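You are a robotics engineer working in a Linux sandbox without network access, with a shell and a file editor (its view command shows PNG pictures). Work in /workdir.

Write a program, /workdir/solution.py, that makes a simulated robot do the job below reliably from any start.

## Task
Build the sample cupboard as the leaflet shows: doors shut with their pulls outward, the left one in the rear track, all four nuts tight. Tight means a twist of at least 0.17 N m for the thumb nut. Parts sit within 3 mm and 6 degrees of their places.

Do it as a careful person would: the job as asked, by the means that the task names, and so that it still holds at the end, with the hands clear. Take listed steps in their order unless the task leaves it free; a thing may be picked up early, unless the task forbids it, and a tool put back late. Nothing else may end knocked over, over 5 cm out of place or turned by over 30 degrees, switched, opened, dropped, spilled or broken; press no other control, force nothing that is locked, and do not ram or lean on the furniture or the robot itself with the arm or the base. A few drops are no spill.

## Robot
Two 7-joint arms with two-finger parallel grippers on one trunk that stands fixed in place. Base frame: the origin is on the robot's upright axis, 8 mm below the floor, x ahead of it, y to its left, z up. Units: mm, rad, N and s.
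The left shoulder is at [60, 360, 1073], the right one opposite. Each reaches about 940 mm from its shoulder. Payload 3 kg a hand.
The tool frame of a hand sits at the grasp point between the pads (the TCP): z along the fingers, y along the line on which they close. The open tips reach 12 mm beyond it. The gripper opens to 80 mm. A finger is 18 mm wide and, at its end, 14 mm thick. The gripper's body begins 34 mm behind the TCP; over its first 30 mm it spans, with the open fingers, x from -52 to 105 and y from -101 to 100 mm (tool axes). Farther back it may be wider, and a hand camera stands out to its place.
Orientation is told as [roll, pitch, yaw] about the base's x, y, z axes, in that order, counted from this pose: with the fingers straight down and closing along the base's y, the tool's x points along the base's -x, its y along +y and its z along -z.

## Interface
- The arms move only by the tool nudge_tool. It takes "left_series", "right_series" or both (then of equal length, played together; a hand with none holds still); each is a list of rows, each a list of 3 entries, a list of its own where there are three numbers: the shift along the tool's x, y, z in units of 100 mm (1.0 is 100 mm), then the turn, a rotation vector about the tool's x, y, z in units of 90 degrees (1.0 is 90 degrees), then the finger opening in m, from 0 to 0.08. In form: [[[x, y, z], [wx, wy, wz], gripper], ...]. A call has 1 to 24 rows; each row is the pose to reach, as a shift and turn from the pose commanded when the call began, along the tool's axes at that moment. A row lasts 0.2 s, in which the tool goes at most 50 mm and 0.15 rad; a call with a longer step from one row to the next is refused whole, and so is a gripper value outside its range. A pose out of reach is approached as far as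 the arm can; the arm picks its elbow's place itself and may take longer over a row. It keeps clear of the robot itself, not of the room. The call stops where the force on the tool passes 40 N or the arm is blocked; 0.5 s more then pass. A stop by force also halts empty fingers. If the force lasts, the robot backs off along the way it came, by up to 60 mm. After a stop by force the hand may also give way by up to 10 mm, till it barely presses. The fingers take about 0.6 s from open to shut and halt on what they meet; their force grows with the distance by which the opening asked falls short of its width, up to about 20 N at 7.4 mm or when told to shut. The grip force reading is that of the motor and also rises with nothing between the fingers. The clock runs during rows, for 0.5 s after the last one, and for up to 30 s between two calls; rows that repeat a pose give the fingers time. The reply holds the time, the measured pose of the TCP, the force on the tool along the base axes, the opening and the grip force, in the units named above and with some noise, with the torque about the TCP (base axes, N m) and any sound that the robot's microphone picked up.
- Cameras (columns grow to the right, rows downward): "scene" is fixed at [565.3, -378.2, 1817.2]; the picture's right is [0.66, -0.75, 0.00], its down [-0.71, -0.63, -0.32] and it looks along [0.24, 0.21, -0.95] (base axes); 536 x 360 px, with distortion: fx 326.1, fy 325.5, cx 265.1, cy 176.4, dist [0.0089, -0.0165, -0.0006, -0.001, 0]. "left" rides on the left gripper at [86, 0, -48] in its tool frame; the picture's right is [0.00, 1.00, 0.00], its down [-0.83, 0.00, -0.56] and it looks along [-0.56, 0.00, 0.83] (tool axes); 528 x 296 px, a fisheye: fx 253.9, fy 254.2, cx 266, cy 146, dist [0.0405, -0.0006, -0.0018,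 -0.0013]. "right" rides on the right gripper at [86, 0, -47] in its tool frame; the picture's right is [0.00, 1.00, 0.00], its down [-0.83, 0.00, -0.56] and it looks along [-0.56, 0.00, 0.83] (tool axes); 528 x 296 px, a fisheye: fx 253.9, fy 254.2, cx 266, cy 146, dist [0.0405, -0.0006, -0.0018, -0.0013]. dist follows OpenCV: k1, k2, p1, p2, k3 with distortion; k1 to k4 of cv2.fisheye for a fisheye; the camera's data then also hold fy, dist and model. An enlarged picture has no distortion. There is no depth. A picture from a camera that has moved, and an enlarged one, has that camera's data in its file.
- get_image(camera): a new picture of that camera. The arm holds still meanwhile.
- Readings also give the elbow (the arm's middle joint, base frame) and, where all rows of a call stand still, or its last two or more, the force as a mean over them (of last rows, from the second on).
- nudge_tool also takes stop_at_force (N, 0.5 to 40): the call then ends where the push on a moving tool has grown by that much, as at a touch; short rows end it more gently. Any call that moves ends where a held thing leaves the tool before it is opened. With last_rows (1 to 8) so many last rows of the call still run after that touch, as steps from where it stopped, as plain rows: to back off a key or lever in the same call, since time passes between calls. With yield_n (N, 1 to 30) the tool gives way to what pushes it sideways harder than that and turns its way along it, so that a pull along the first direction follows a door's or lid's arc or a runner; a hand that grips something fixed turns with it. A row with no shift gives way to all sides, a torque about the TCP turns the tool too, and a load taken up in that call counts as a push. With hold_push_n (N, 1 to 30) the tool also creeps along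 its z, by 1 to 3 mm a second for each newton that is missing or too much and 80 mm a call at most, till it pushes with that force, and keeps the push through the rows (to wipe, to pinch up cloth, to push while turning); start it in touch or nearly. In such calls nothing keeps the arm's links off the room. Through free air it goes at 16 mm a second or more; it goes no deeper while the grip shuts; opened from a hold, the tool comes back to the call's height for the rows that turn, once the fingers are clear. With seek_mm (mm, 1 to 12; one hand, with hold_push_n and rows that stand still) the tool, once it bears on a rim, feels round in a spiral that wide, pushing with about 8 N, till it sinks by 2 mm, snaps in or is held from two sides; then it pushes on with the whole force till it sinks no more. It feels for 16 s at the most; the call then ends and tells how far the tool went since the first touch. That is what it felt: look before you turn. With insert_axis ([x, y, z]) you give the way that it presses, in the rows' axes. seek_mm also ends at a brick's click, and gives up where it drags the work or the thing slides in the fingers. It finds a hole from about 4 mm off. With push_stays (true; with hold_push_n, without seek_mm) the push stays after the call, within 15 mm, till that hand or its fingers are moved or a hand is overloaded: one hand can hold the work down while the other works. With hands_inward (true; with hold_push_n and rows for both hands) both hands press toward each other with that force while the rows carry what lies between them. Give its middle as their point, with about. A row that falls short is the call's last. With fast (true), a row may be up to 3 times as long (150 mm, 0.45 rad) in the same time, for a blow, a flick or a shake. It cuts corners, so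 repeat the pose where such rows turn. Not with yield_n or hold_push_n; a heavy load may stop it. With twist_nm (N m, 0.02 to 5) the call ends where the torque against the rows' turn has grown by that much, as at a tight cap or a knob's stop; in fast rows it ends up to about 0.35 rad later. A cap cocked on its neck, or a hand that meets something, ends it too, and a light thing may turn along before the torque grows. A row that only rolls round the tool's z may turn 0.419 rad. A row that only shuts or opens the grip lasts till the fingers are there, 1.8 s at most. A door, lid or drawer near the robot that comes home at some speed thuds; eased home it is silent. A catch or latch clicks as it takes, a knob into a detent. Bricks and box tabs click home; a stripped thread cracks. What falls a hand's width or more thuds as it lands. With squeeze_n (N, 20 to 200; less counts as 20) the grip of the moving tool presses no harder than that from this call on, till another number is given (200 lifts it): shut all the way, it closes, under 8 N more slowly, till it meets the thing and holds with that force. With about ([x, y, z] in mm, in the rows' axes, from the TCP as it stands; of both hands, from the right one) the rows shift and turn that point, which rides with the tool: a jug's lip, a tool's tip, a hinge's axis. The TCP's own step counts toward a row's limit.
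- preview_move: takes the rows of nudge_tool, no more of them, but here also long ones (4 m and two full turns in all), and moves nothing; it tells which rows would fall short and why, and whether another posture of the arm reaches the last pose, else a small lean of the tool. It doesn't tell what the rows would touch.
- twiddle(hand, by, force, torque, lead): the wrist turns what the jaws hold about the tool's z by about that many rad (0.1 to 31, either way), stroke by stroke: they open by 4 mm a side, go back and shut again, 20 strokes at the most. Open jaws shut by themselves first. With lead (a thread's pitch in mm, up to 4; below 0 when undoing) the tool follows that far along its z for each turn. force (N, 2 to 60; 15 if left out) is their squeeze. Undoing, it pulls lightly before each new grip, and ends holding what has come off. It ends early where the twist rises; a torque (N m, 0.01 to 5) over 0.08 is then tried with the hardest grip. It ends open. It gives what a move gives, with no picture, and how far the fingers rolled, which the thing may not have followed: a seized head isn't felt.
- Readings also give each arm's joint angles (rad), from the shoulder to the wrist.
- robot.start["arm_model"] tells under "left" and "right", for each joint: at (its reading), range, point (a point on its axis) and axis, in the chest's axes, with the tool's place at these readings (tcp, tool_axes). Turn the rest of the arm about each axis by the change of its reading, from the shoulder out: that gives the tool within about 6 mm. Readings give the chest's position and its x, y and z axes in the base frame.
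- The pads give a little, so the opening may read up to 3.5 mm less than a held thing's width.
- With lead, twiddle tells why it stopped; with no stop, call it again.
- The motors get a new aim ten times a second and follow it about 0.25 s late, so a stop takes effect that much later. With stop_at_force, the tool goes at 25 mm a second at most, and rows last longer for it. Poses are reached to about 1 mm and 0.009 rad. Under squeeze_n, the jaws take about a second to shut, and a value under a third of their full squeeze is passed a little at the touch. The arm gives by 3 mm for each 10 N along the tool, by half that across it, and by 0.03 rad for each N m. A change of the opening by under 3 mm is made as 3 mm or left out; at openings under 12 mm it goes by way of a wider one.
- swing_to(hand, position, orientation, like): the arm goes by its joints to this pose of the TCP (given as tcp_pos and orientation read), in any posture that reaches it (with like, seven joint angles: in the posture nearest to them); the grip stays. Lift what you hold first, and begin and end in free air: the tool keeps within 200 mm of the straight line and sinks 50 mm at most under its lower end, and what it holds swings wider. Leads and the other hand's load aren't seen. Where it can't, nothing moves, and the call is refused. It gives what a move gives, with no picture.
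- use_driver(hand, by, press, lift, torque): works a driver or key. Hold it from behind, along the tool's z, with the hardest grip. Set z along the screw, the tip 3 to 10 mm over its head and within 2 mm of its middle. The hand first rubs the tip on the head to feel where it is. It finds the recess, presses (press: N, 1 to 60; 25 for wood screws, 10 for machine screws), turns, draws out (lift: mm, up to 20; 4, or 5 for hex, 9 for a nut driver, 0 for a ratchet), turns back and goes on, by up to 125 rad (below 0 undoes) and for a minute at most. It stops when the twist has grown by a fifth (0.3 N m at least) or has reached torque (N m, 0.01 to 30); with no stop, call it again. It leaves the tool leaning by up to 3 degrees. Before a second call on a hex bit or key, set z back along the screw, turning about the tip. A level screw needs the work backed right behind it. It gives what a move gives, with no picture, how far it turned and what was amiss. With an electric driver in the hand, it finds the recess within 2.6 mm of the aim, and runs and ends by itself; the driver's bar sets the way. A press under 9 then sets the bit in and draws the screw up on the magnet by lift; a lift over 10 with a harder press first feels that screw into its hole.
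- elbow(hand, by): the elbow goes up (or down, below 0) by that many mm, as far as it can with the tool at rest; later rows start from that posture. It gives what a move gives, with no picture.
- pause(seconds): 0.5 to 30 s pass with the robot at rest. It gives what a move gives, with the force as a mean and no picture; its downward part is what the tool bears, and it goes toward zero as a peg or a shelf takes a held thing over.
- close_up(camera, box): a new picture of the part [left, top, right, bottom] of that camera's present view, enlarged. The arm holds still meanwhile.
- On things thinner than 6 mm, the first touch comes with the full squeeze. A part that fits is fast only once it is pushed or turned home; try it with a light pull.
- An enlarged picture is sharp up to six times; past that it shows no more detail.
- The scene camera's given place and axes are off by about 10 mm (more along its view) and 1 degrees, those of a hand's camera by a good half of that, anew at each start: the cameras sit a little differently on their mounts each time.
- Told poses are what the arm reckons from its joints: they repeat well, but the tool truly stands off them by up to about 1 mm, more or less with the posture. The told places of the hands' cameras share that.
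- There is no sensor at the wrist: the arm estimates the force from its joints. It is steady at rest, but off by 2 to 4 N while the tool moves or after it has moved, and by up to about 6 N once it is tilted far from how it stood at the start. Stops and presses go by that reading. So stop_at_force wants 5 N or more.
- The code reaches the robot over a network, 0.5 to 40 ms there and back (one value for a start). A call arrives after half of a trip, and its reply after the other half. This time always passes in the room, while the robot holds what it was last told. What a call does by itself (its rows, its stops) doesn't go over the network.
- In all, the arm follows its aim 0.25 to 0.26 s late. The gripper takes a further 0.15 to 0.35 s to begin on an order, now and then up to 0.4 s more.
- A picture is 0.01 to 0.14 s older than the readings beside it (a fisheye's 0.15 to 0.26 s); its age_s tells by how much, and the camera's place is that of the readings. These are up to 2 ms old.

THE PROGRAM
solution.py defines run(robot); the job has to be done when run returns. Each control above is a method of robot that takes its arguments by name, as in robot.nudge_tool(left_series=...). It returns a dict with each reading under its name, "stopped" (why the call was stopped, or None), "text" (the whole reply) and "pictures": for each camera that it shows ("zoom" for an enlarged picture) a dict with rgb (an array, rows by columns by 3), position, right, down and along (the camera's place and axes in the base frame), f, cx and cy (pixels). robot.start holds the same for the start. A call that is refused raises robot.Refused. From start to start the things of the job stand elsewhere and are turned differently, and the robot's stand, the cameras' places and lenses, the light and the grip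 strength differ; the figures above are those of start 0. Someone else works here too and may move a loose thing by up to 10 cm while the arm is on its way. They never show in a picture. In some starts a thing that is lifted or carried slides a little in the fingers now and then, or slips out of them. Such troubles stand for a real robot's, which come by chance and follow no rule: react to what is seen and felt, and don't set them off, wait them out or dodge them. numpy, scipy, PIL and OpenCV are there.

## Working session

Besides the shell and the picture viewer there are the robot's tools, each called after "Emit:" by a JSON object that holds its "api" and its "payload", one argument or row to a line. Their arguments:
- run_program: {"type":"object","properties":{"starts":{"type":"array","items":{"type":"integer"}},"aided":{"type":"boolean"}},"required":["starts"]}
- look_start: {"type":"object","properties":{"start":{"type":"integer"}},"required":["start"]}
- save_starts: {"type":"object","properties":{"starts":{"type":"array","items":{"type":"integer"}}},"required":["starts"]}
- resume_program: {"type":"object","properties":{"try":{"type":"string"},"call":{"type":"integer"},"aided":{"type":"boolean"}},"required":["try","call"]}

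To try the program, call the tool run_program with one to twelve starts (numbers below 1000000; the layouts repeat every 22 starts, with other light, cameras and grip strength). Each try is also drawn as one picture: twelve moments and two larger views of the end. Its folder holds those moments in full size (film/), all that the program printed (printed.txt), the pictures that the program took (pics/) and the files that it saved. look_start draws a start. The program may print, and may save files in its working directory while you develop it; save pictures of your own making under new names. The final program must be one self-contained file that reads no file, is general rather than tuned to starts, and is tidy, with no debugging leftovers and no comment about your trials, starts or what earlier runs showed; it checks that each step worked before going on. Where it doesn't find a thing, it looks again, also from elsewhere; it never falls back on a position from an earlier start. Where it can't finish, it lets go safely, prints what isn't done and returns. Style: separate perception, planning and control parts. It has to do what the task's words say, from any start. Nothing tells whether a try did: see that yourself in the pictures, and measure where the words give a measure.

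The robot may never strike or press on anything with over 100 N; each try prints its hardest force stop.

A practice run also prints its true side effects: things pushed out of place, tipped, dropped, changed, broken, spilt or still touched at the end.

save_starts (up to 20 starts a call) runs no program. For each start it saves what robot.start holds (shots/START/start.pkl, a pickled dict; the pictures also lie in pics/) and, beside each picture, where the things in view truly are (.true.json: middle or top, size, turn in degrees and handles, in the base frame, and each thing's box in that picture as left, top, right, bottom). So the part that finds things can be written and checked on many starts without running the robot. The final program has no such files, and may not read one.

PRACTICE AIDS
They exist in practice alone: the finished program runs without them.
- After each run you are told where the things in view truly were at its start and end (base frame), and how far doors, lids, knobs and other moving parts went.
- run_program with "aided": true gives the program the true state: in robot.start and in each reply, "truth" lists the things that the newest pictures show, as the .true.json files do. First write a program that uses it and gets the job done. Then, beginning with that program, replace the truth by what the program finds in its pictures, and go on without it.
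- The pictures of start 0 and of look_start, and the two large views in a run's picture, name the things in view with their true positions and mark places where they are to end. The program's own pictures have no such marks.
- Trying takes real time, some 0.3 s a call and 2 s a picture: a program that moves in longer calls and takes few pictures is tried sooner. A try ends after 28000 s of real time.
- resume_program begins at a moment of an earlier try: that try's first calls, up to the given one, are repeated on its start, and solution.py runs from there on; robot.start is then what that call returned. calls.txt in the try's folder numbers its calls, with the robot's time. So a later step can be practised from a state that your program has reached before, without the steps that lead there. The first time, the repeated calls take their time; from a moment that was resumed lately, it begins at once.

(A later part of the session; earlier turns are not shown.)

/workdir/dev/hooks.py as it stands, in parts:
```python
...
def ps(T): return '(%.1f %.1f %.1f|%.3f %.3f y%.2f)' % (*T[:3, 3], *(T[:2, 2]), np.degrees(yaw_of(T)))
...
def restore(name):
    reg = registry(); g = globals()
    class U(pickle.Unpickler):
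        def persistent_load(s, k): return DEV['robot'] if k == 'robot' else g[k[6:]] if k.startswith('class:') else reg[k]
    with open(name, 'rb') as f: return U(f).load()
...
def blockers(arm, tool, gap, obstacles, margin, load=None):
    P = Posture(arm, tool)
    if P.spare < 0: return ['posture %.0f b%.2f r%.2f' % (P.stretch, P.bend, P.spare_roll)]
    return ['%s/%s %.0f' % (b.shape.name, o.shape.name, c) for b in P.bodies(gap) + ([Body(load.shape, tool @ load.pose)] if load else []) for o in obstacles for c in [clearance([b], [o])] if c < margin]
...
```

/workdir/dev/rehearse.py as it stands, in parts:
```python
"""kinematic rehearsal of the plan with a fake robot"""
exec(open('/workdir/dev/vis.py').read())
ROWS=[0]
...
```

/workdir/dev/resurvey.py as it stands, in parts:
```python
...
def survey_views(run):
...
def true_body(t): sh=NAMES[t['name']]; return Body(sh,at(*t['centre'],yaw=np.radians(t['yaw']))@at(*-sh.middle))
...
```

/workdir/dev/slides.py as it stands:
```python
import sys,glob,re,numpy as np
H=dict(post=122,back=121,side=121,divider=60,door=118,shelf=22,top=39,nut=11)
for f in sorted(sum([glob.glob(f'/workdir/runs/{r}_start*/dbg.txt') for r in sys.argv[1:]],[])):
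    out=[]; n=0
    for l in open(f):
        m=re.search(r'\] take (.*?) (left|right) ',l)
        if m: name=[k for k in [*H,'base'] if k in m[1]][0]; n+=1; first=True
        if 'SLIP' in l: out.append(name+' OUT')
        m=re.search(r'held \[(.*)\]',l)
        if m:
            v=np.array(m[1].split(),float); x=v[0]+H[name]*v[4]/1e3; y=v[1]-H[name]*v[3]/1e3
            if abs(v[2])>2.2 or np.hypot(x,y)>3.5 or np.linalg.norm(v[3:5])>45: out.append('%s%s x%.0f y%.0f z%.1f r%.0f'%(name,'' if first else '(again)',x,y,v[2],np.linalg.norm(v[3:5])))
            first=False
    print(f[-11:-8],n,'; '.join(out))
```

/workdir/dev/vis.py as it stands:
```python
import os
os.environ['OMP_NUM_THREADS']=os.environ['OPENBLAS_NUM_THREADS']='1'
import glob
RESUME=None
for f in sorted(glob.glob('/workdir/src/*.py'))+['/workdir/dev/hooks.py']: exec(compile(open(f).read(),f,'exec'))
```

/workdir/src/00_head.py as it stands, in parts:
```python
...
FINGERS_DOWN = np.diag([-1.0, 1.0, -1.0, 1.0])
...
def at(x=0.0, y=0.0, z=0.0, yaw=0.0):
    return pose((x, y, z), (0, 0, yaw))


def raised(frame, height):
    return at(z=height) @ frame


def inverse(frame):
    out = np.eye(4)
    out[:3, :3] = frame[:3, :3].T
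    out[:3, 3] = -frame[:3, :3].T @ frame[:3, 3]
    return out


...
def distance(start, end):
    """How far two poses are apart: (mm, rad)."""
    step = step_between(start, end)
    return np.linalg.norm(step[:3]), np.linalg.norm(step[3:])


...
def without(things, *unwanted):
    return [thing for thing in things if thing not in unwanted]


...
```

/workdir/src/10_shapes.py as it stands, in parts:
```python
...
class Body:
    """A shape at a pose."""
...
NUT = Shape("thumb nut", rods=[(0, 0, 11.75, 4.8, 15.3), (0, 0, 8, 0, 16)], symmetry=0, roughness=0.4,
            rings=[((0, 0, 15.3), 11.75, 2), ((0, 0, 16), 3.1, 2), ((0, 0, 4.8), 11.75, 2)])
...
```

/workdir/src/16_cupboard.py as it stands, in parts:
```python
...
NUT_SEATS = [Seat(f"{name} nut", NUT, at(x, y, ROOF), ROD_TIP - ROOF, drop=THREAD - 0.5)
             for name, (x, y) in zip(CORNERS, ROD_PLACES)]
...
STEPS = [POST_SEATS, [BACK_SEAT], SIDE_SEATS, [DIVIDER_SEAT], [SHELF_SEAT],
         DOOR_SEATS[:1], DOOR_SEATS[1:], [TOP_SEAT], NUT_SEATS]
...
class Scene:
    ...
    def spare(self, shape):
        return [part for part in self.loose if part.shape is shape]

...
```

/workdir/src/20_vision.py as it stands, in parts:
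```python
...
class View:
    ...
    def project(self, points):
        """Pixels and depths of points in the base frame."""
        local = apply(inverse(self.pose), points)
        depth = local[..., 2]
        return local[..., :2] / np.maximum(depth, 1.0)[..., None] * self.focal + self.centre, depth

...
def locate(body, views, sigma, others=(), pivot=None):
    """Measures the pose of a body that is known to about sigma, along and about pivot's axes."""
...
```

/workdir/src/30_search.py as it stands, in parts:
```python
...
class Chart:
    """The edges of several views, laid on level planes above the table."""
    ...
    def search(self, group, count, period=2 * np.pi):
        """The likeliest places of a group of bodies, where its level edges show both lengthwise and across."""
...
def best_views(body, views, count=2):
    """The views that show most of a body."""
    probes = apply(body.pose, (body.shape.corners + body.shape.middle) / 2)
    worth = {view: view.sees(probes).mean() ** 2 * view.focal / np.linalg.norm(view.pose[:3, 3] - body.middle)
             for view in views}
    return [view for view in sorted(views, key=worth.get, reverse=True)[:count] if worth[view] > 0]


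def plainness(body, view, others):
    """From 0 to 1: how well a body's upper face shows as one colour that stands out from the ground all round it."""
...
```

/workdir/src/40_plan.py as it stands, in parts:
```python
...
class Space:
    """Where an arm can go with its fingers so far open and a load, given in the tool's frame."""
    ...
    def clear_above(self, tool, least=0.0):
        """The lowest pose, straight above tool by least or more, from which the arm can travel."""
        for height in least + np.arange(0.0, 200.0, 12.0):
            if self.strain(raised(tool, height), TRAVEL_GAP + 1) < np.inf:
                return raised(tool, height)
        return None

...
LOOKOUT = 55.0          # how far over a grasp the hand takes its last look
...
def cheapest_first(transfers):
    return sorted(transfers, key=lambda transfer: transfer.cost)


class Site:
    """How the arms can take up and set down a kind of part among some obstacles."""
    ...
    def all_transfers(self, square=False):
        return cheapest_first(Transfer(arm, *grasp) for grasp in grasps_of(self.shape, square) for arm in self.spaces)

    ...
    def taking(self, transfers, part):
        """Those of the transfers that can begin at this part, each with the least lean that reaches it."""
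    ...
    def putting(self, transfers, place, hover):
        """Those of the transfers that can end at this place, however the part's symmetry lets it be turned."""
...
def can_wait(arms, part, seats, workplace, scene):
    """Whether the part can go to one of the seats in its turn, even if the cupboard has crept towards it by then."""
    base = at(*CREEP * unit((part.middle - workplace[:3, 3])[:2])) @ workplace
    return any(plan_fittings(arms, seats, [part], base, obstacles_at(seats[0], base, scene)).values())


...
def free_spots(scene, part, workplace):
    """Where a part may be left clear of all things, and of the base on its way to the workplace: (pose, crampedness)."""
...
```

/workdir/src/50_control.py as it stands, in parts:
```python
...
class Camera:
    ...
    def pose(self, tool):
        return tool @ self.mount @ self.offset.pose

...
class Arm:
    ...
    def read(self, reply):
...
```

Emit:
{"api": "run_program", "payload": {
  "starts": [141,144,152,145,146,150,135,137,139,153],
  "aided": true
}}

```text
start 141: the program ran to its end; ended at 874 s after 607 calls; force stops 0; side effects: none; picture: runs/024_start141/film.png
truly, at the start (base frame, mm): cupboard base middle [740.0, -51.0, 815.0], turned -99.0 degrees; corner post middle [625.0, -261.0, 808.0], turned -97.0 degrees; corner post middle [684.0, -269.0, 808.0], turned -97.0 degrees; corner post middle [744.0, -277.0, 808.0], turned -97.0 degrees; corner post middle [803.0, -284.0, 808.0], turned -97.0 degrees; back panel middle [901.0, 295.0, 804.0], turned -86.0 degrees; side panel middle [777.0, 205.0, 804.0], turned -86.0 degrees; sliding door middle [773.0, 347.0, 803.0], turned -86.0 degrees; side panel middle [839.0, 210.0, 804.0], turned -86.0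 degrees; sliding door middle [835.0, 352.0, 803.0], turned -86.0 degrees; divider panel middle [718.0, 251.0, 774.0], turned -86.0 degrees; lipped shelf middle [903.0, -88.0, 743.0], turned -95.0 degrees; cupboard top middle [731.0, -467.0, 764.0], turned -178.0 degrees; thumb nut middle [586.0, 51.0, 739.0], turned -34.0 degrees; thumb nut middle [604.0, -7.0, 739.0], turned 101.0 degrees; thumb nut middle [612.0, -102.0, 739.0], turned -83.0 degrees
truly, at the end (base frame, mm): cupboard base middle [647.0, -45.0, 815.0], turned -95.0 degrees; corner post middle [689.0, -185.0, 812.0], turned -5.0 degrees; corner post middle [579.0, -175.0, 812.0], turned -97.0 degrees; corner post middle [714.0, 84.0, 812.0], turned 86.0 degrees; corner post middle [604.0, 94.0, 812.0], turned -96.0 degrees; back panel middle [702.0, -50.0, 811.0], turned -95.0 degrees; side panel middle [634.0, -174.0, 811.0], turned 175.0 degrees; sliding door middle [739.0, 344.0, 803.0], turned -86.0 degrees; side panel middle [659.0, 83.0, 811.0], turned -5.0 degrees; sliding door middle [801.0, 349.0, 803.0], turned -86.0 degrees; divider panel middle [646.0, -45.0, 781.0], turned 175.0 degrees; lipped shelf middle [773.0, -87.0, 743.0], turned -96.0 degrees; cupboard top middle [731.0, -467.0, 764.0], turned -178.0 degrees; thumb nut middle [622.0, 247.0, 739.0], turned 6.0 degrees; thumb nut middle [725.0, -342.0, 739.0], turned 97.0 degrees; thumb nut middle [665.0, -336.0, 739.0], turned 1.0 degrees
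Stopped, as no arm can bring the shelf to its place. Not done: shelf, left door, right door, top, rear left nut, rear right nut, front left nut, front right nut.

start 144: the program ran to its end; ended at 1961 s after 1333 calls; force stops 0; side effects: none; picture: runs/024_start144/film.png
truly, at the start (base frame, mm): cupboard base middle [721.0, -90.0, 815.0], turned -100.0 degrees; corner post middle [598.0, -340.0, 807.0], turned -88.0 degrees; corner post middle [658.0, -337.0, 807.0], turned -88.0 degrees; corner post middle [718.0, -335.0, 807.0], turned -88.0 degrees; corner post middle [778.0, -332.0, 807.0], turned -88.0 degrees; back panel middle [848.0, 212.0, 804.0], turned -106.0 degrees; side panel middle [701.0, 172.0, 804.0], turned -106.0 degrees; sliding door middle [747.0, 306.0, 802.0], turned -106.0 degrees; side panel middle [761.0, 154.0, 804.0], turned -106.0 degrees; sliding door middle [806.0, 289.0, 802.0], turned -106.0 degrees; divider panel middle [661.0, 236.0, 773.0], turned -106.0 degrees; lipped shelf middle [864.0, -71.0, 742.0], turned -102.0 degrees; cupboard top middle [663.0, -515.0, 763.0], turned 162.0 degrees; thumb nut middle [625.0, 34.0, 738.0], turned -117.0 degrees; thumb nut middle [591.0, -27.0, 738.0], turned 56.0 degrees; thumb nut middle [606.0, -84.0, 738.0], turned 177.0 degrees
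truly, at the end (base frame, mm): cupboard base middle [607.0, -60.0, 815.0], turned -105.0 degrees; corner post middle [626.0, -205.0, 811.0], turned -105.0 degrees; corner post middle [694.0, 56.0, 811.0], turned 75.0 degrees; corner post middle [520.0, -177.0, 811.0], turned -104.0 degrees; corner post middle [588.0, 84.0, 811.0], turned -15.0 degrees; back panel middle [660.0, -74.0, 811.0], turned -105.0 degrees; side panel middle [639.0, 64.0, 811.0], turned -14.0 degrees; sliding door middle [574.0, 8.0, 811.0], turned -105.0 degrees; side panel middle [574.0, -185.0, 811.0], turned 165.0 degrees; sliding door middle [533.0, -99.0, 811.0], turned 75.0 degrees; divider panel middle [607.0, -60.0, 780.0], turned 165.0 degrees; lipped shelf middle [608.0, -62.0, 827.0], turned -105.0 degrees; cupboard top middle [606.0, -60.0, 895.0], turned -105.0 degrees; thumb nut middle [625.0, -205.0, 894.0], turned 80.0 degrees; thumb nut middle [588.0, 84.0, 894.0], turned 56.0 degrees; thumb nut middle [694.0, 56.0, 894.0], turned -119.0 degrees
The cupboard is built.

start 152: the program ran to its end; ended at 1883 s after 1305 calls; force stops 0; side effects: none; picture: runs/024_start152/film.png
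truly, at the start (base frame, mm): cupboard base middle [691.0, 77.0, 822.0], turned -88.0 degrees; corner post middle [632.0, -149.0, 814.0], turned -89.0 degrees; corner post middle [692.0, -148.0, 814.0], turned -89.0 degrees; corner post middle [752.0, -148.0, 814.0], turned -89.0 degrees; corner post middle [812.0, -147.0, 814.0], turned -89.0 degrees; back panel middle [789.0, 378.0, 811.0], turned -96.0 degrees; side panel middle [652.0, 312.0, 811.0], turned -96.0 degrees; sliding door middle [673.0, 453.0, 809.0], turned -96.0 degrees; side panel middle [713.0, 306.0, 811.0], turned -96.0 degrees; sliding door middle [734.0, 446.0, 809.0], turned -96.0 degrees; divider panel middle [601.0, 368.0, 780.0], turned -96.0 degrees; lipped shelf middle [827.0, 80.0, 749.0], turned -91.0 degrees; cupboard top middle [716.0, -319.0, 770.0], turned 154.0 degrees; thumb nut middle [572.0, 185.0, 745.0], turned -89.0 degrees; thumb nut middle [579.0, 79.0, 745.0], turned -76.0 degrees; thumb nut middle [571.0, -43.0, 745.0], turned -1.0 degrees
truly, at the end (base frame, mm): cupboard base middle [580.0, 81.0, 822.0], turned -88.0 degrees; corner post middle [521.0, 214.0, 818.0], turned -88.0 degrees; corner post middle [631.0, 217.0, 818.0], turned 2.0 degrees; corner post middle [639.0, -53.0, 818.0], turned 2.0 degrees; corner post middle [529.0, -56.0, 818.0], turned -179.0 degrees; back panel middle [636.0, 82.0, 818.0], turned -88.0 degrees; side panel middle [584.0, -49.0, 818.0], turned -178.0 degrees; sliding door middle [529.0, 137.0, 818.0], turned -88.0 degrees; side panel middle [575.0, 209.0, 818.0], turned 1.0 degrees; sliding door middle [521.0, 22.0, 818.0], turned 92.0 degrees; divider panel middle [579.0, 80.0, 787.0], turned -178.0 degrees; lipped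 shelf middle [580.0, 79.0, 834.0], turned -89.0 degrees; cupboard top middle [580.0, 80.0, 902.0], turned -88.0 degrees; thumb nut middle [498.0, 178.0, 749.0], turned -88.0 degrees; thumb nut middle [529.0, -56.0, 901.0], turned -46.0 degrees; thumb nut middle [521.0, 214.0, 901.0], turned 105.0 degrees
Stopped, as no arm can bring the rear right nut to its place. Not done: rear right nut.

start 145: the program ran to its end; ended at 1886 s after 1314 calls; force stops 0; side effects: none; picture: runs/024_start145/film.png
truly, at the start (base frame, mm): cupboard base middle [620.0, -87.0, 820.0], turned -88.0 degrees; corner post middle [534.0, -288.0, 812.0], turned -86.0 degrees; corner post middle [594.0, -283.0, 812.0], turned -86.0 degrees; corner post middle [654.0, -279.0, 812.0], turned -86.0 degrees; corner post middle [714.0, -274.0, 812.0], turned -86.0 degrees; back panel middle [706.0, 224.0, 809.0], turned -95.0 degrees; side panel middle [570.0, 155.0, 809.0], turned -95.0 degrees; sliding door middle [588.0, 296.0, 807.0], turned -95.0 degrees; side panel middle [632.0, 150.0, 809.0], turned -95.0 degrees; sliding door middle [649.0, 291.0, 807.0], turned -95.0 degrees; divider panel middle [518.0, 209.0, 778.0], turned -95.0 degrees; lipped shelf middle [747.0, -70.0, 747.0], turned -88.0 degrees; cupboard top middle [646.0, -479.0, 768.0], turned 165.0 degrees; thumb nut middle [464.0, -8.0, 743.0], turned 180.0 degrees; thumb nut middle [472.0, -56.0, 743.0], turned -6.0 degrees; thumb nut middle [462.0, -109.0, 743.0], turned 26.0 degrees
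truly, at the end (base frame, mm): cupboard base middle [502.0, -92.0, 820.0], turned -85.0 degrees; corner post middle [570.0, -222.0, 816.0], turned 5.0 degrees; corner post middle [435.0, 38.0, 816.0], turned -85.0 degrees; corner post middle [545.0, 47.0, 816.0], turned 5.0 degrees; corner post middle [460.0, -232.0, 816.0], turned 5.0 degrees; back panel middle [557.0, -87.0, 816.0], turned -85.0 degrees; side panel middle [514.0, -221.0, 816.0], turned -175.0 degrees; sliding door middle [447.0, -155.0, 816.0], turned 95.0 degrees; side panel middle [492.0, 37.0, 816.0], turned 5.0 degrees; sliding door middle [448.0, -39.0, 816.0], turned -85.0 degrees; divider panel middle [502.0, -92.0, 785.0], turned -175.0 degrees; lipped shelf middle [504.0, -91.0, 832.0], turned -85.0 degrees; cupboard top middle [502.0, -92.0, 900.0], turned -85.0 degrees; thumb nut middle [435.0, 37.0, 899.0], turned 80.0 degrees; thumb nut middle [569.0, -222.0, 899.0], turned 21.0 degrees; thumb nut middle [460.0, -231.0, 899.0], turned -75.0 degrees
The cupboard is built.

start 146: the program ran to its end; ended at 2063 s after 1389 calls; force stops 0; side effects: none; picture: runs/024_start146/film.png
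truly, at the start (base frame, mm): cupboard base middle [525.0, 20.0, 817.0], turned -82.0 degrees; corner post middle [464.0, -191.0, 809.0], turned -89.0 degrees; corner post middle [524.0, -189.0, 809.0], turned -89.0 degrees; corner post middle [584.0, -188.0, 809.0], turned -89.0 degrees; corner post middle [644.0, -186.0, 809.0], turned -89.0 degrees; back panel middle [577.0, 361.0, 806.0], turned -89.0 degrees; side panel middle [448.0, 279.0, 806.0], turned -89.0 degrees; sliding door middle [452.0, 421.0, 804.0], turned -89.0 degrees; side panel middle [510.0, 280.0, 806.0], turned -89.0 degrees; sliding door middle [514.0, 422.0, 804.0], turned -89.0 degrees; divider panel middle [392.0, 329.0, 775.0], turned -89.0 degrees; lipped shelf middle [669.0, 22.0, 744.0], turned -79.0 degrees; cupboard top middle [716.0, -347.0, 765.0], turned -151.0 degrees; thumb nut middle [372.0, 53.0, 740.0], turned 132.0 degrees; thumb nut middle [386.0, -23.0, 740.0], turned 88.0 degrees; thumb nut middle [386.0, -77.0, 740.0], turned -102.0 degrees
truly, at the end (base frame, mm): cupboard base middle [527.0, 21.0, 817.0], turned -82.0 degrees; corner post middle [601.0, -104.0, 813.0], turned -82.0 degrees; corner post middle [455.0, 148.0, 813.0], turned 8.0 degrees; corner post middle [492.0, -120.0, 813.0], turned -82.0 degrees; corner post middle [564.0, 163.0, 813.0], turned 8.0 degrees; back panel middle [583.0, 30.0, 813.0], turned -82.0 degrees; side panel middle [511.0, 150.0, 813.0], turned 8.0 degrees; sliding door middle [474.0, -42.0, 813.0], turned 98.0 degrees; side panel middle [545.0, -106.0, 813.0], turned -172.0 degrees; sliding door middle [471.0, 72.0, 813.0], turned -82.0 degrees; divider panel middle [527.0, 22.0, 782.0], turned -172.0 degrees; lipped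 shelf middle [527.0, 21.0, 829.0], turned -82.0 degrees; cupboard top middle [528.0, 22.0, 897.0], turned -82.0 degrees; thumb nut middle [600.0, -105.0, 896.0], turned 83.0 degrees; thumb nut middle [491.0, -120.0, 896.0], turned 171.0 degrees; thumb nut middle [563.0, 163.0, 896.0], turned -68.0 degrees
The cupboard is built.

start 150: the program ran to its end; ended at 1911 s after 1388 calls; force stops 0; side effects: none; picture: runs/024_start150/film.png
truly, at the start (base frame, mm): cupboard base middle [738.0, 65.0, 823.0], turned -86.0 degrees; corner post middle [692.0, -136.0, 816.0], turned -85.0 degrees; corner post middle [751.0, -131.0, 816.0], turned -85.0 degrees; corner post middle [811.0, -125.0, 816.0], turned -85.0 degrees; corner post middle [871.0, -120.0, 816.0], turned -85.0 degrees; back panel middle [831.0, 437.0, 813.0], turned -78.0 degrees; side panel middle [721.0, 332.0, 813.0], turned -78.0 degrees; sliding door middle [697.0, 472.0, 811.0], turned -78.0 degrees; side panel middle [781.0, 345.0, 813.0], turned -78.0 degrees; sliding door middle [758.0, 485.0, 811.0], turned -78.0 degrees; divider panel middle [656.0, 369.0, 782.0], turned -78.0 degrees; lipped shelf middle [877.0, 65.0, 751.0], turned -84.0 degrees; cupboard top middle [738.0, -307.0, 772.0], turned 179.0 degrees; thumb nut middle [594.0, 66.0, 747.0], turned 92.0 degrees; thumb nut middle [576.0, -37.0, 747.0], turned -79.0 degrees; thumb nut middle [631.0, -68.0, 747.0], turned -75.0 degrees
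truly, at the end (base frame, mm): cupboard base middle [616.0, 57.0, 823.0], turned -86.0 degrees; corner post middle [680.0, -74.0, 820.0], turned -86.0 degrees; corner post middle [553.0, 189.0, 820.0], turned 3.0 degrees; corner post middle [662.0, 195.0, 820.0], turned -86.0 degrees; corner post middle [570.0, -81.0, 820.0], turned 4.0 degrees; back panel middle [672.0, 61.0, 820.0], turned -86.0 degrees; side panel middle [625.0, -72.0, 820.0], turned -176.0 degrees; sliding door middle [563.0, 112.0, 820.0], turned -86.0 degrees; side panel middle [608.0, 186.0, 820.0], turned 4.0 degrees; sliding door middle [559.0, -2.0, 820.0], turned 94.0 degrees; divider panel middle [616.0, 57.0, 789.0], turned -176.0 degrees; lipped shelf middle [618.0, 57.0, 836.0], turned -86.0 degrees; cupboard top middle [617.0, 58.0, 904.0], turned -86.0 degrees; thumb nut middle [570.0, -81.0, 903.0], turned 73.0 degrees; thumb nut middle [662.0, 195.0, 903.0], turned -48.0 degrees; thumb nut middle [680.0, -74.0, 903.0], turned -3.0 degrees
The cupboard is built.

start 135: the program ran to its end; ended at 1584 s after 1143 calls; force stops 0; side effects: none; picture: runs/024_start135/film.png
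truly, at the start (base frame, mm): cupboard base middle [697.0, 224.0, 815.0], turned -74.0 degrees; corner post middle [659.0, 14.0, 808.0], turned -76.0 degrees; corner post middle [717.0, 28.0, 808.0], turned -76.0 degrees; corner post middle [775.0, 42.0, 808.0], turned -76.0 degrees; corner post middle [834.0, 56.0, 808.0], turned -76.0 degrees; back panel middle [705.0, 606.0, 805.0], turned -82.0 degrees; side panel middle [586.0, 509.0, 805.0], turned -82.0 degrees; sliding door middle [573.0, 651.0, 803.0], turned -82.0 degrees; side panel middle [648.0, 518.0, 805.0], turned -82.0 degrees; sliding door middle [635.0, 659.0, 803.0], turned -82.0 degrees; divider panel middle [524.0, 552.0, 774.0], turned -82.0 degrees; lipped shelf middle [844.0, 310.0, 743.0], turned -73.0 degrees; cupboard top middle [811.0, -121.0, 764.0], turned 176.0 degrees; thumb nut middle [524.0, 369.0, 739.0], turned 6.0 degrees; thumb nut middle [594.0, 408.0, 739.0], turned -50.0 degrees; thumb nut middle [558.0, 256.0, 739.0], turned 66.0 degrees
truly, at the end (base frame, mm): cupboard base middle [584.0, 199.0, 815.0], turned -73.0 degrees; corner post middle [492.0, 313.0, 812.0], turned 108.0 degrees; corner post middle [676.0, 86.0, 812.0], turned -163.0 degrees; corner post middle [598.0, 344.0, 812.0], turned 16.0 degrees; corner post middle [571.0, 54.0, 812.0], turned 17.0 degrees; back panel middle [637.0, 216.0, 812.0], turned -73.0 degrees; side panel middle [621.0, 75.0, 812.0], turned -163.0 degrees; sliding door middle [543.0, 126.0, 812.0], turned 107.0 degrees; side panel middle [547.0, 323.0, 812.0], turned 17.0 degrees; sliding door middle [521.0, 239.0, 812.0], turned -73.0 degrees; divider panel middle [583.0, 199.0, 781.0], turned -163.0 degrees; lipped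 shelf middle [585.0, 198.0, 828.0], turned -74.0 degrees; cupboard top middle [585.0, 200.0, 896.0], turned -73.0 degrees; thumb nut middle [493.0, 312.0, 895.0], turned -167.0 degrees; thumb nut middle [594.0, 408.0, 739.0], turned -50.0 degrees; thumb nut middle [571.0, 54.0, 895.0], turned -24.0 degrees
Stopped, as no arm can bring the rear right nut to its place. Not done: rear right nut.

start 137: the program ran to its end; ended at 1998 s after 1445 calls; force stops 0; side effects: none; picture: runs/024_start137/film.png
truly, at the start (base frame, mm): cupboard base middle [577.0, -193.0, 816.0], turned -102.0 degrees; corner post middle [400.0, -384.0, 809.0], turned -101.0 degrees; corner post middle [459.0, -396.0, 809.0], turned -101.0 degrees; corner post middle [517.0, -408.0, 809.0], turned -101.0 degrees; corner post middle [576.0, -420.0, 809.0], turned -101.0 degrees; back panel middle [743.0, 140.0, 805.0], turned -88.0 degrees; side panel middle [616.0, 56.0, 805.0], turned -88.0 degrees; sliding door middle [617.0, 198.0, 804.0], turned -88.0 degrees; side panel middle [678.0, 58.0, 805.0], turned -88.0 degrees; sliding door middle [679.0, 200.0, 804.0], turned -88.0 degrees; divider panel middle [558.0, 105.0, 775.0], turned -88.0 degrees; lipped shelf middle [721.0, -264.0, 744.0], turned -110.0 degrees; cupboard top middle [497.0, -563.0, 765.0], turned 170.0 degrees; thumb nut middle [484.0, -64.0, 740.0], turned 52.0 degrees; thumb nut middle [485.0, -125.0, 740.0], turned -92.0 degrees; thumb nut middle [429.0, -192.0, 740.0], turned -162.0 degrees
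truly, at the end (base frame, mm): cupboard base middle [473.0, -177.0, 816.0], turned -102.0 degrees; corner post middle [448.0, -33.0, 813.0], turned -13.0 degrees; corner post middle [555.0, -57.0, 813.0], turned -102.0 degrees; corner post middle [498.0, -320.0, 813.0], turned -102.0 degrees; corner post middle [390.0, -297.0, 813.0], turned -102.0 degrees; back panel middle [527.0, -188.0, 812.0], turned -102.0 degrees; side panel middle [500.0, -51.0, 812.0], turned -12.0 degrees; sliding door middle [437.0, -111.0, 813.0], turned -102.0 degrees; side panel middle [445.0, -303.0, 812.0], turned 168.0 degrees; sliding door middle [402.0, -218.0, 813.0], turned 78.0 degrees; divider panel middle [472.0, -177.0, 782.0], turned 168.0 degrees; lipped shelf middle [472.0, -175.0, 828.0], turned -103.0 degrees; cupboard top middle [473.0, -177.0, 897.0], turned -102.0 degrees; thumb nut middle [556.0, -57.0, 896.0], turned -114.0 degrees; thumb nut middle [448.0, -33.0, 896.0], turned -89.0 degrees; thumb nut middle [390.0, -297.0, 896.0], turned 83.0 degrees
The cupboard is built.

start 139: the program ran to its end; ended at 1594 s after 1156 calls; force stops 0; side effects: none; picture: runs/024_start139/film.png
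truly, at the start (base frame, mm): cupboard base middle [627.0, 83.0, 827.0], turned -77.0 degrees; corner post middle [585.0, -166.0, 819.0], turned -71.0 degrees; corner post middle [642.0, -146.0, 819.0], turned -71.0 degrees; corner post middle [699.0, -126.0, 819.0], turned -71.0 degrees; corner post middle [755.0, -107.0, 819.0], turned -71.0 degrees; back panel middle [592.0, 455.0, 816.0], turned -62.0 degrees; side panel middle [515.0, 323.0, 816.0], turned -62.0 degrees; sliding door middle [453.0, 451.0, 814.0], turned -62.0 degrees; side panel middle [570.0, 352.0, 816.0], turned -62.0 degrees; sliding door middle [508.0, 480.0, 814.0], turned -62.0 degrees; divider panel middle [442.0, 340.0, 785.0], turned -62.0 degrees; lipped shelf middle [753.0, 129.0, 754.0], turned -80.0 degrees; cupboard top middle [711.0, -289.0, 775.0], turned -173.0 degrees; thumb nut middle [485.0, 212.0, 750.0], turned 128.0 degrees; thumb nut middle [477.0, 150.0, 750.0], turned -124.0 degrees; thumb nut middle [496.0, 92.0, 750.0], turned 72.0 degrees
truly, at the end (base frame, mm): cupboard base middle [524.0, 62.0, 827.0], turned -78.0 degrees; corner post middle [548.0, 205.0, 823.0], turned 12.0 degrees; corner post middle [607.0, -58.0, 823.0], turned -78.0 degrees; corner post middle [499.0, -82.0, 823.0], turned 12.0 degrees; corner post middle [441.0, 182.0, 823.0], turned 12.0 degrees; back panel middle [578.0, 73.0, 823.0], turned -77.0 degrees; side panel middle [552.0, -64.0, 823.0], turned -167.0 degrees; sliding door middle [477.0, -8.0, 823.0], turned 103.0 degrees; side panel middle [496.0, 187.0, 823.0], turned 12.0 degrees; sliding door middle [464.0, 104.0, 823.0], turned -78.0 degrees; divider panel middle [523.0, 62.0, 792.0], turned -167.0 degrees;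 lipped shelf middle [524.0, 60.0, 839.0], turned -77.0 degrees; cupboard top middle [524.0, 62.0, 907.0], turned -77.0 degrees; thumb nut middle [474.0, 217.0, 750.0], turned 117.0 degrees; thumb nut middle [500.0, -82.0, 906.0], turned -94.0 degrees; thumb nut middle [607.0, -58.0, 906.0], turned 109.0 degrees
Stopped, as no arm can bring the rear left nut to its place. Not done: rear left nut.

start 153: the program ran to its end; ended at 1864 s after 1322 calls; force stops 0; side effects: none; picture: runs/024_start153/film.png
truly, at the start (base frame, mm): cupboard base middle [637.0, 64.0, 830.0], turned -86.0 degrees; corner post middle [541.0, -141.0, 823.0], turned -94.0 degrees; corner post middle [601.0, -146.0, 823.0], turned -94.0 degrees; corner post middle [661.0, -150.0, 823.0], turned -94.0 degrees; corner post middle [721.0, -155.0, 823.0], turned -94.0 degrees; back panel middle [762.0, 442.0, 819.0], turned -85.0 degrees; side panel middle [640.0, 350.0, 819.0], turned -85.0 degrees; sliding door middle [633.0, 492.0, 818.0], turned -85.0 degrees; side panel middle [702.0, 356.0, 819.0], turned -85.0 degrees; sliding door middle [695.0, 498.0, 818.0], turned -85.0 degrees; divider panel middle [580.0, 395.0, 789.0], turned -85.0 degrees; lipped shelf middle [775.0, 167.0, 758.0], turned -88.0 degrees; cupboard top middle [728.0, -321.0, 779.0], turned -169.0 degrees; thumb nut middle [459.0, 218.0, 754.0], turned -168.0 degrees; thumb nut middle [504.0, 159.0, 754.0], turned -43.0 degrees; thumb nut middle [526.0, 4.0, 754.0], turned 24.0 degrees
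truly, at the end (base frame, mm): cupboard base middle [519.0, 77.0, 830.0], turned -86.0 degrees; corner post middle [455.0, 207.0, 827.0], turned 3.0 degrees; corner post middle [474.0, -62.0, 827.0], turned -86.0 degrees; corner post middle [564.0, 215.0, 827.0], turned 5.0 degrees; corner post middle [585.0, -54.0, 827.0], turned -86.0 degrees; back panel middle [574.0, 81.0, 826.0], turned -86.0 degrees; side panel middle [529.0, -52.0, 826.0], turned -176.0 degrees; sliding door middle [466.0, 131.0, 827.0], turned -86.0 degrees; side panel middle [510.0, 205.0, 826.0], turned 4.0 degrees; sliding door middle [463.0, 16.0, 827.0], turned 94.0 degrees; divider panel middle [519.0, 77.0, 796.0], turned -176.0 degrees; lipped shelf middle [520.0, 77.0, 842.0], turned -86.0 degrees; cupboard top middle [520.0, 77.0, 911.0], turned -86.0 degrees; thumb nut middle [475.0, -62.0, 910.0], turned 116.0 degrees; thumb nut middle [584.0, -54.0, 910.0], turned -14.0 degrees; thumb nut middle [564.0, 215.0, 910.0], turned -165.0 degrees
The cupboard is built.
```

```bash
cd /workdir; python3 dev/slides.py 024 | sed -E 's/nut x-?[0-3] y-?[0-3] z-?[0-3]\.[0-9] r[0-9]+;? ?//g'; for r in 141 144 152 145 146 150 135 137 139 153; do echo "# $r"; W=150 dev/d 024_start$r "TROUBLE|SLIP|SHORT|found" | sed 's/>go_over.*//' | uniq -f1 | head -8; done
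```

```text
135 19 back x-2 y1 z-2.4 r4; 
137 22 nut(again) x-0 y0 z-0.7 r102; nut(again) x-0 y2 z-0.8 r51
139 19 side x6 y1 z-23.9 r3; shelf x1 y0 z-6.9 r16; 
141 16 shelf OUT
144 21 
145 21 
146 23 
150 23 door x-1 y0 z-2.2 r12; 
152 24 nut OUT; 
153 21 door x0 y0 z2.4 r8; 
# 141
577 SLIP (723.6 -71.1 942.7|-0.002 -0.002 y-95.49) (848.9 -110.6 729.4|0.003 -0.002 y-95.26) stopped in row 8 (right hand): the held thing left the to
577 TROUBLE the shelf slipped out of the fingers advance>fill>insert>present>go><genexpr>>try_to_go>travel>follow><genexpr>>_drive
585 TROUBLE the shelf isn't where it was advance>fill>insert>take>grasp>measure
593 found shelf (848.9 -110.6 729.4|0.003 -0.002 y-95.26) (772.0 -85.8 729.7|0.003 -0.001 y-95.98)
593 TROUBLE no arm can bring the shelf to its place advance>fill>plan
# 144
# 152
90 SLIP (571.8 185.5 830.5|-0.001 -0.003 y0.13) (571.6 185.3 738.4|-0.000 -0.000 y0.00) stopped in row 5 (right hand): the held thing left the tool; t
90 TROUBLE the thumb nut slipped out of the fingers advance>make_room>put_aside>take>rise>move>follow><genexpr>>_drive
98 TROUBLE the thumb nut isn't where it was advance>make_room>put_aside>take>grasp>measure
108 found thumb nut (571.6 185.3 738.4|-0.000 -0.000 y0.00) (551.5 176.9 737.3|-0.000 -0.000 y-0.00)
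118 TROUBLE the thumb nut isn't where it was advance>make_room>put_aside>take>grasp>measure
140 found thumb nut (551.5 176.9 737.3|-0.000 -0.000 y-0.00) (562.5 182.3 737.3|-0.000 -0.000 y-0.00)
152 TROUBLE the thumb nut isn't where it was advance>make_room>put_aside>take>grasp>measure
173 found thumb nut (562.5 182.3 737.3|-0.000 -0.000 y-0.00) (620.5 -105.0 737.3|0.000 -0.000 y-0.00)
# 145
# 146
214 TROUBLE lower
1070 TROUBLE the thumb nut isn't between the fingers advance>fill>insert>take>grasp
1078 found thumb nut (724.9 -147.7 733.6|-0.001 -0.001 y-36.63) (722.5 -95.1 732.8|-0.000 -0.000 y-0.00)
# 150
# 135
1118 TROUBLE no arm can bring the rear right nut to its place advance>fill>plan
# 137
80 TROUBLE the thumb nut isn't where it was advance>make_room>put_aside>take>grasp>measure
90 found thumb nut (427.5 -191.3 731.7|0.000 0.000 y-0.00) (454.9 -205.7 731.7|-0.000 -0.000 y0.00)
996 TROUBLE lower
# 139
1134 TROUBLE no arm can bring the rear left nut to its place advance>fill>plan
# 153
```

```bash
cd /workdir && cat > dev/q7.py <<'E'
exec(open('/workdir/dev/vis.py').read())
for run in sys.argv[1:]:
    job=restore(sorted(glob.glob('/workdir/runs/%s/job_*.pkl'%run))[-1])['job']; sc=job.scene
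    seats=without(next(s for s in STEPS if without(s,*job.done)),*job.done); part=sc.spare(seats[0].shape)[0]
    print(run,seats[0].name,ps(part.pose),ps(inverse(sc.base.pose)@part.pose),'wp',ps(job.workplace),ps(sc.base.pose),'wait',can_wait(job.arms,part,seats,job.workplace,sc),[can_wait(job.arms,part,[s],job.workplace,sc) for s in NUT_SEATS])
    now=Site(job.arms,part.shape,without(sc.obstacles,part)); st=cheapest_first(now.taking(now.all_transfers(),part))
    print(len(st),[(t.arm.side,round(t.cost,1),ps(part.pose@t.pick@FINGERS_DOWN)) for t in st[:4]])
    sp=list(free_spots(sc,part,sc.base.pose)); print(len(sp),[(ps(s),round(c,1),len(list(now.putting(st,s,LOOKOUT)))) for s,c in sp[:3]])
    for t in st[:3]:
        laden=Space(t.arm,now.obstacles,24,Body(NUT,inverse(t.grasp))); print(laden.clear_above(part.pose@t.pick,30) is not None,[blockers(t.arm,raised(part.pose@t.pick,h),24,now.obstacles,11) for h in (30,100,200)])
E
python3 dev/q7.py 024_start135 024_start139
```

```text
024_start135 rear right nut (593.9 405.2 731.2|0.000 -0.000 y-0.00) (-195.9 68.7 -0.6|0.000 0.000 y72.99) wp (585.5 196.2 731.2|0.000 0.000 y-74.30) (585.5 197.9 731.8|0.000 0.000 y-72.99) wait False [False, False, False, False]
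0 []
814 [('(556.2 293.5 887.8|0.000 0.000 y-72.99)', 0.0, 0), ('(614.8 102.2 887.8|0.000 0.000 y-72.99)', 0.0, 0), ('(635.0 -285.8 731.2|0.000 0.000 y-72.99)', np.float64(0.2), 0)]
024_start139 rear left nut (1081.9 -786.3 743.5|0.002 -0.003 y0.00) (947.4 362.8 0.5|0.003 0.002 y77.58) wp (523.8 61.0 742.3|0.000 0.000 y-77.28) (523.8 60.8 743.0|0.000 0.000 y-77.58) wait False [False, False, False, False]
0 []
1580 [('(502.3 158.5 899.0|-0.000 0.000 y-77.58)', 0.0, 0), ('(545.3 -36.8 899.0|-0.000 0.000 y-77.58)', 0.0, 0), ('(678.7 -925.2 742.3|0.000 0.000 y-77.58)', np.float64(0.2), 0)]
```

```bash
cd /workdir && dev/d 024_start139 "candidate thumb" | head -8; dev/d 024_start135 "aside|workplace|take (base|thumb)" | head; cat > /tmp/q.py <<'E'
import sys; sys.argv=sys.argv[:1]
exec(open('/workdir/dev/resurvey.py').read())
job,looks,truth=survey_views('024_start139'); tiles=[v for vs in looks for v in vs[:-1]]
ch=Chart(tiles,job.scene.table); pl=ch.search([Body(NUT,at())],60,0); ims=[]
others=without(job.scene.things,*job.scene.spare(NUT))
for b in [true_body(t) for t in truth if t['name']=='thumb nut']+[Body(NUT,at(1082,-786,job.scene.table))]:
    vs=best_views(b,tiles); f=locate(b,vs,(3,3,.1,1e-3,1e-3,1e-3),others)
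    print(ps(b.pose),[i for i,p in enumerate(pl) if distance(p,b.pose)[0]<8],round(f.score,2),[round(plainness(Body(NUT,f.pose),v,others),2) for v in vs])
    v=vs[0]; x,y=v.project(b.middle)[0]; ims.append(cv2.resize(cv2.getRectSubPix(np.uint8(v.image.clip(0,255))[:,:,::-1],(100,100),(int(x),int(y))),(200,200)))
cv2.imwrite('/tmp/a.png',np.hstack(ims))
E
python3 /tmp/q.py
```

```text
73 candidate thumb nut (527.3 -22.5 742.3|0.000 -0.000 y0.00) 0.84
73 candidate thumb nut (476.2 149.6 742.3|0.000 -0.000 y0.00) 0.83
73 candidate thumb nut (1076.1 -780.3 742.3|-0.000 -0.000 y-0.00) 0.82
73 candidate thumb nut (495.3 90.7 742.3|0.000 -0.000 y0.00) 0.81
73 candidate thumb nut (483.9 211.8 742.2|0.000 -0.000 y0.00) 0.8
73 candidate thumb nut (483.9 211.7 742.2|0.000 -0.000 y0.00) 0.8
73 candidate thumb nut (964.8 -790.3 742.3|-0.000 0.000 y0.00) 0.46
73 candidate thumb nut (713.1 -479.1 742.3|0.000 0.000 y-0.00) 0.31
79 aside (576.1 178.6 731.2|0.000 -0.000 y0.00) (613.7 -87.5 731.2|0.000 0.000 y-29.40)
79 take thumb nut left 0.48 (0.3 -0.1 14.0|0.138 -0.057 y-22.50) 2
97 aside (558.2 253.1 731.2|0.000 -0.000 y-0.00) (800.0 489.6 731.2|0.000 0.000 y15.60)
97 take thumb nut left 1.23 (0.3 0.1 14.0|0.138 0.057 y22.50) 2
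114 aside (524.1 366.5 731.2|0.000 -0.000 y-0.00) (788.7 220.1 731.2|0.000 0.000 y-164.40)
114 take thumb nut left 0.81 (0.4 0.0 14.0|0.149 0.000 y0.00) 2
133 workplace (697.0 222.6 731.0|0.000 0.000 y-74.40) (585.1 196.7 731.0|0.000 0.000 y-74.40)
138 take base left 0.28 (0.0 0.0 27.5|0.000 0.000 y90.00) 0
720 take thumb nut left 0.04 (0.0 0.0 12.0|0.000 0.000 y112.50) 0
851 take thumb nut left 0.03 (0.0 0.0 12.0|0.000 0.000 y-22.50) 0
(485.0 212.0 742.0|0.000 0.000 y128.00) [2] 0.8 [1.0, 1.0]
(477.0 150.0 742.0|0.000 0.000 y-124.00) [1] 0.83 [1.0, 1.0]
(496.0 92.0 742.0|0.000 0.000 y72.00) [0] 0.81 [1.0, 1.0]
(1082.0 -786.0 742.3|0.000 0.000 y0.00) [] 0.78 [1.0]
```

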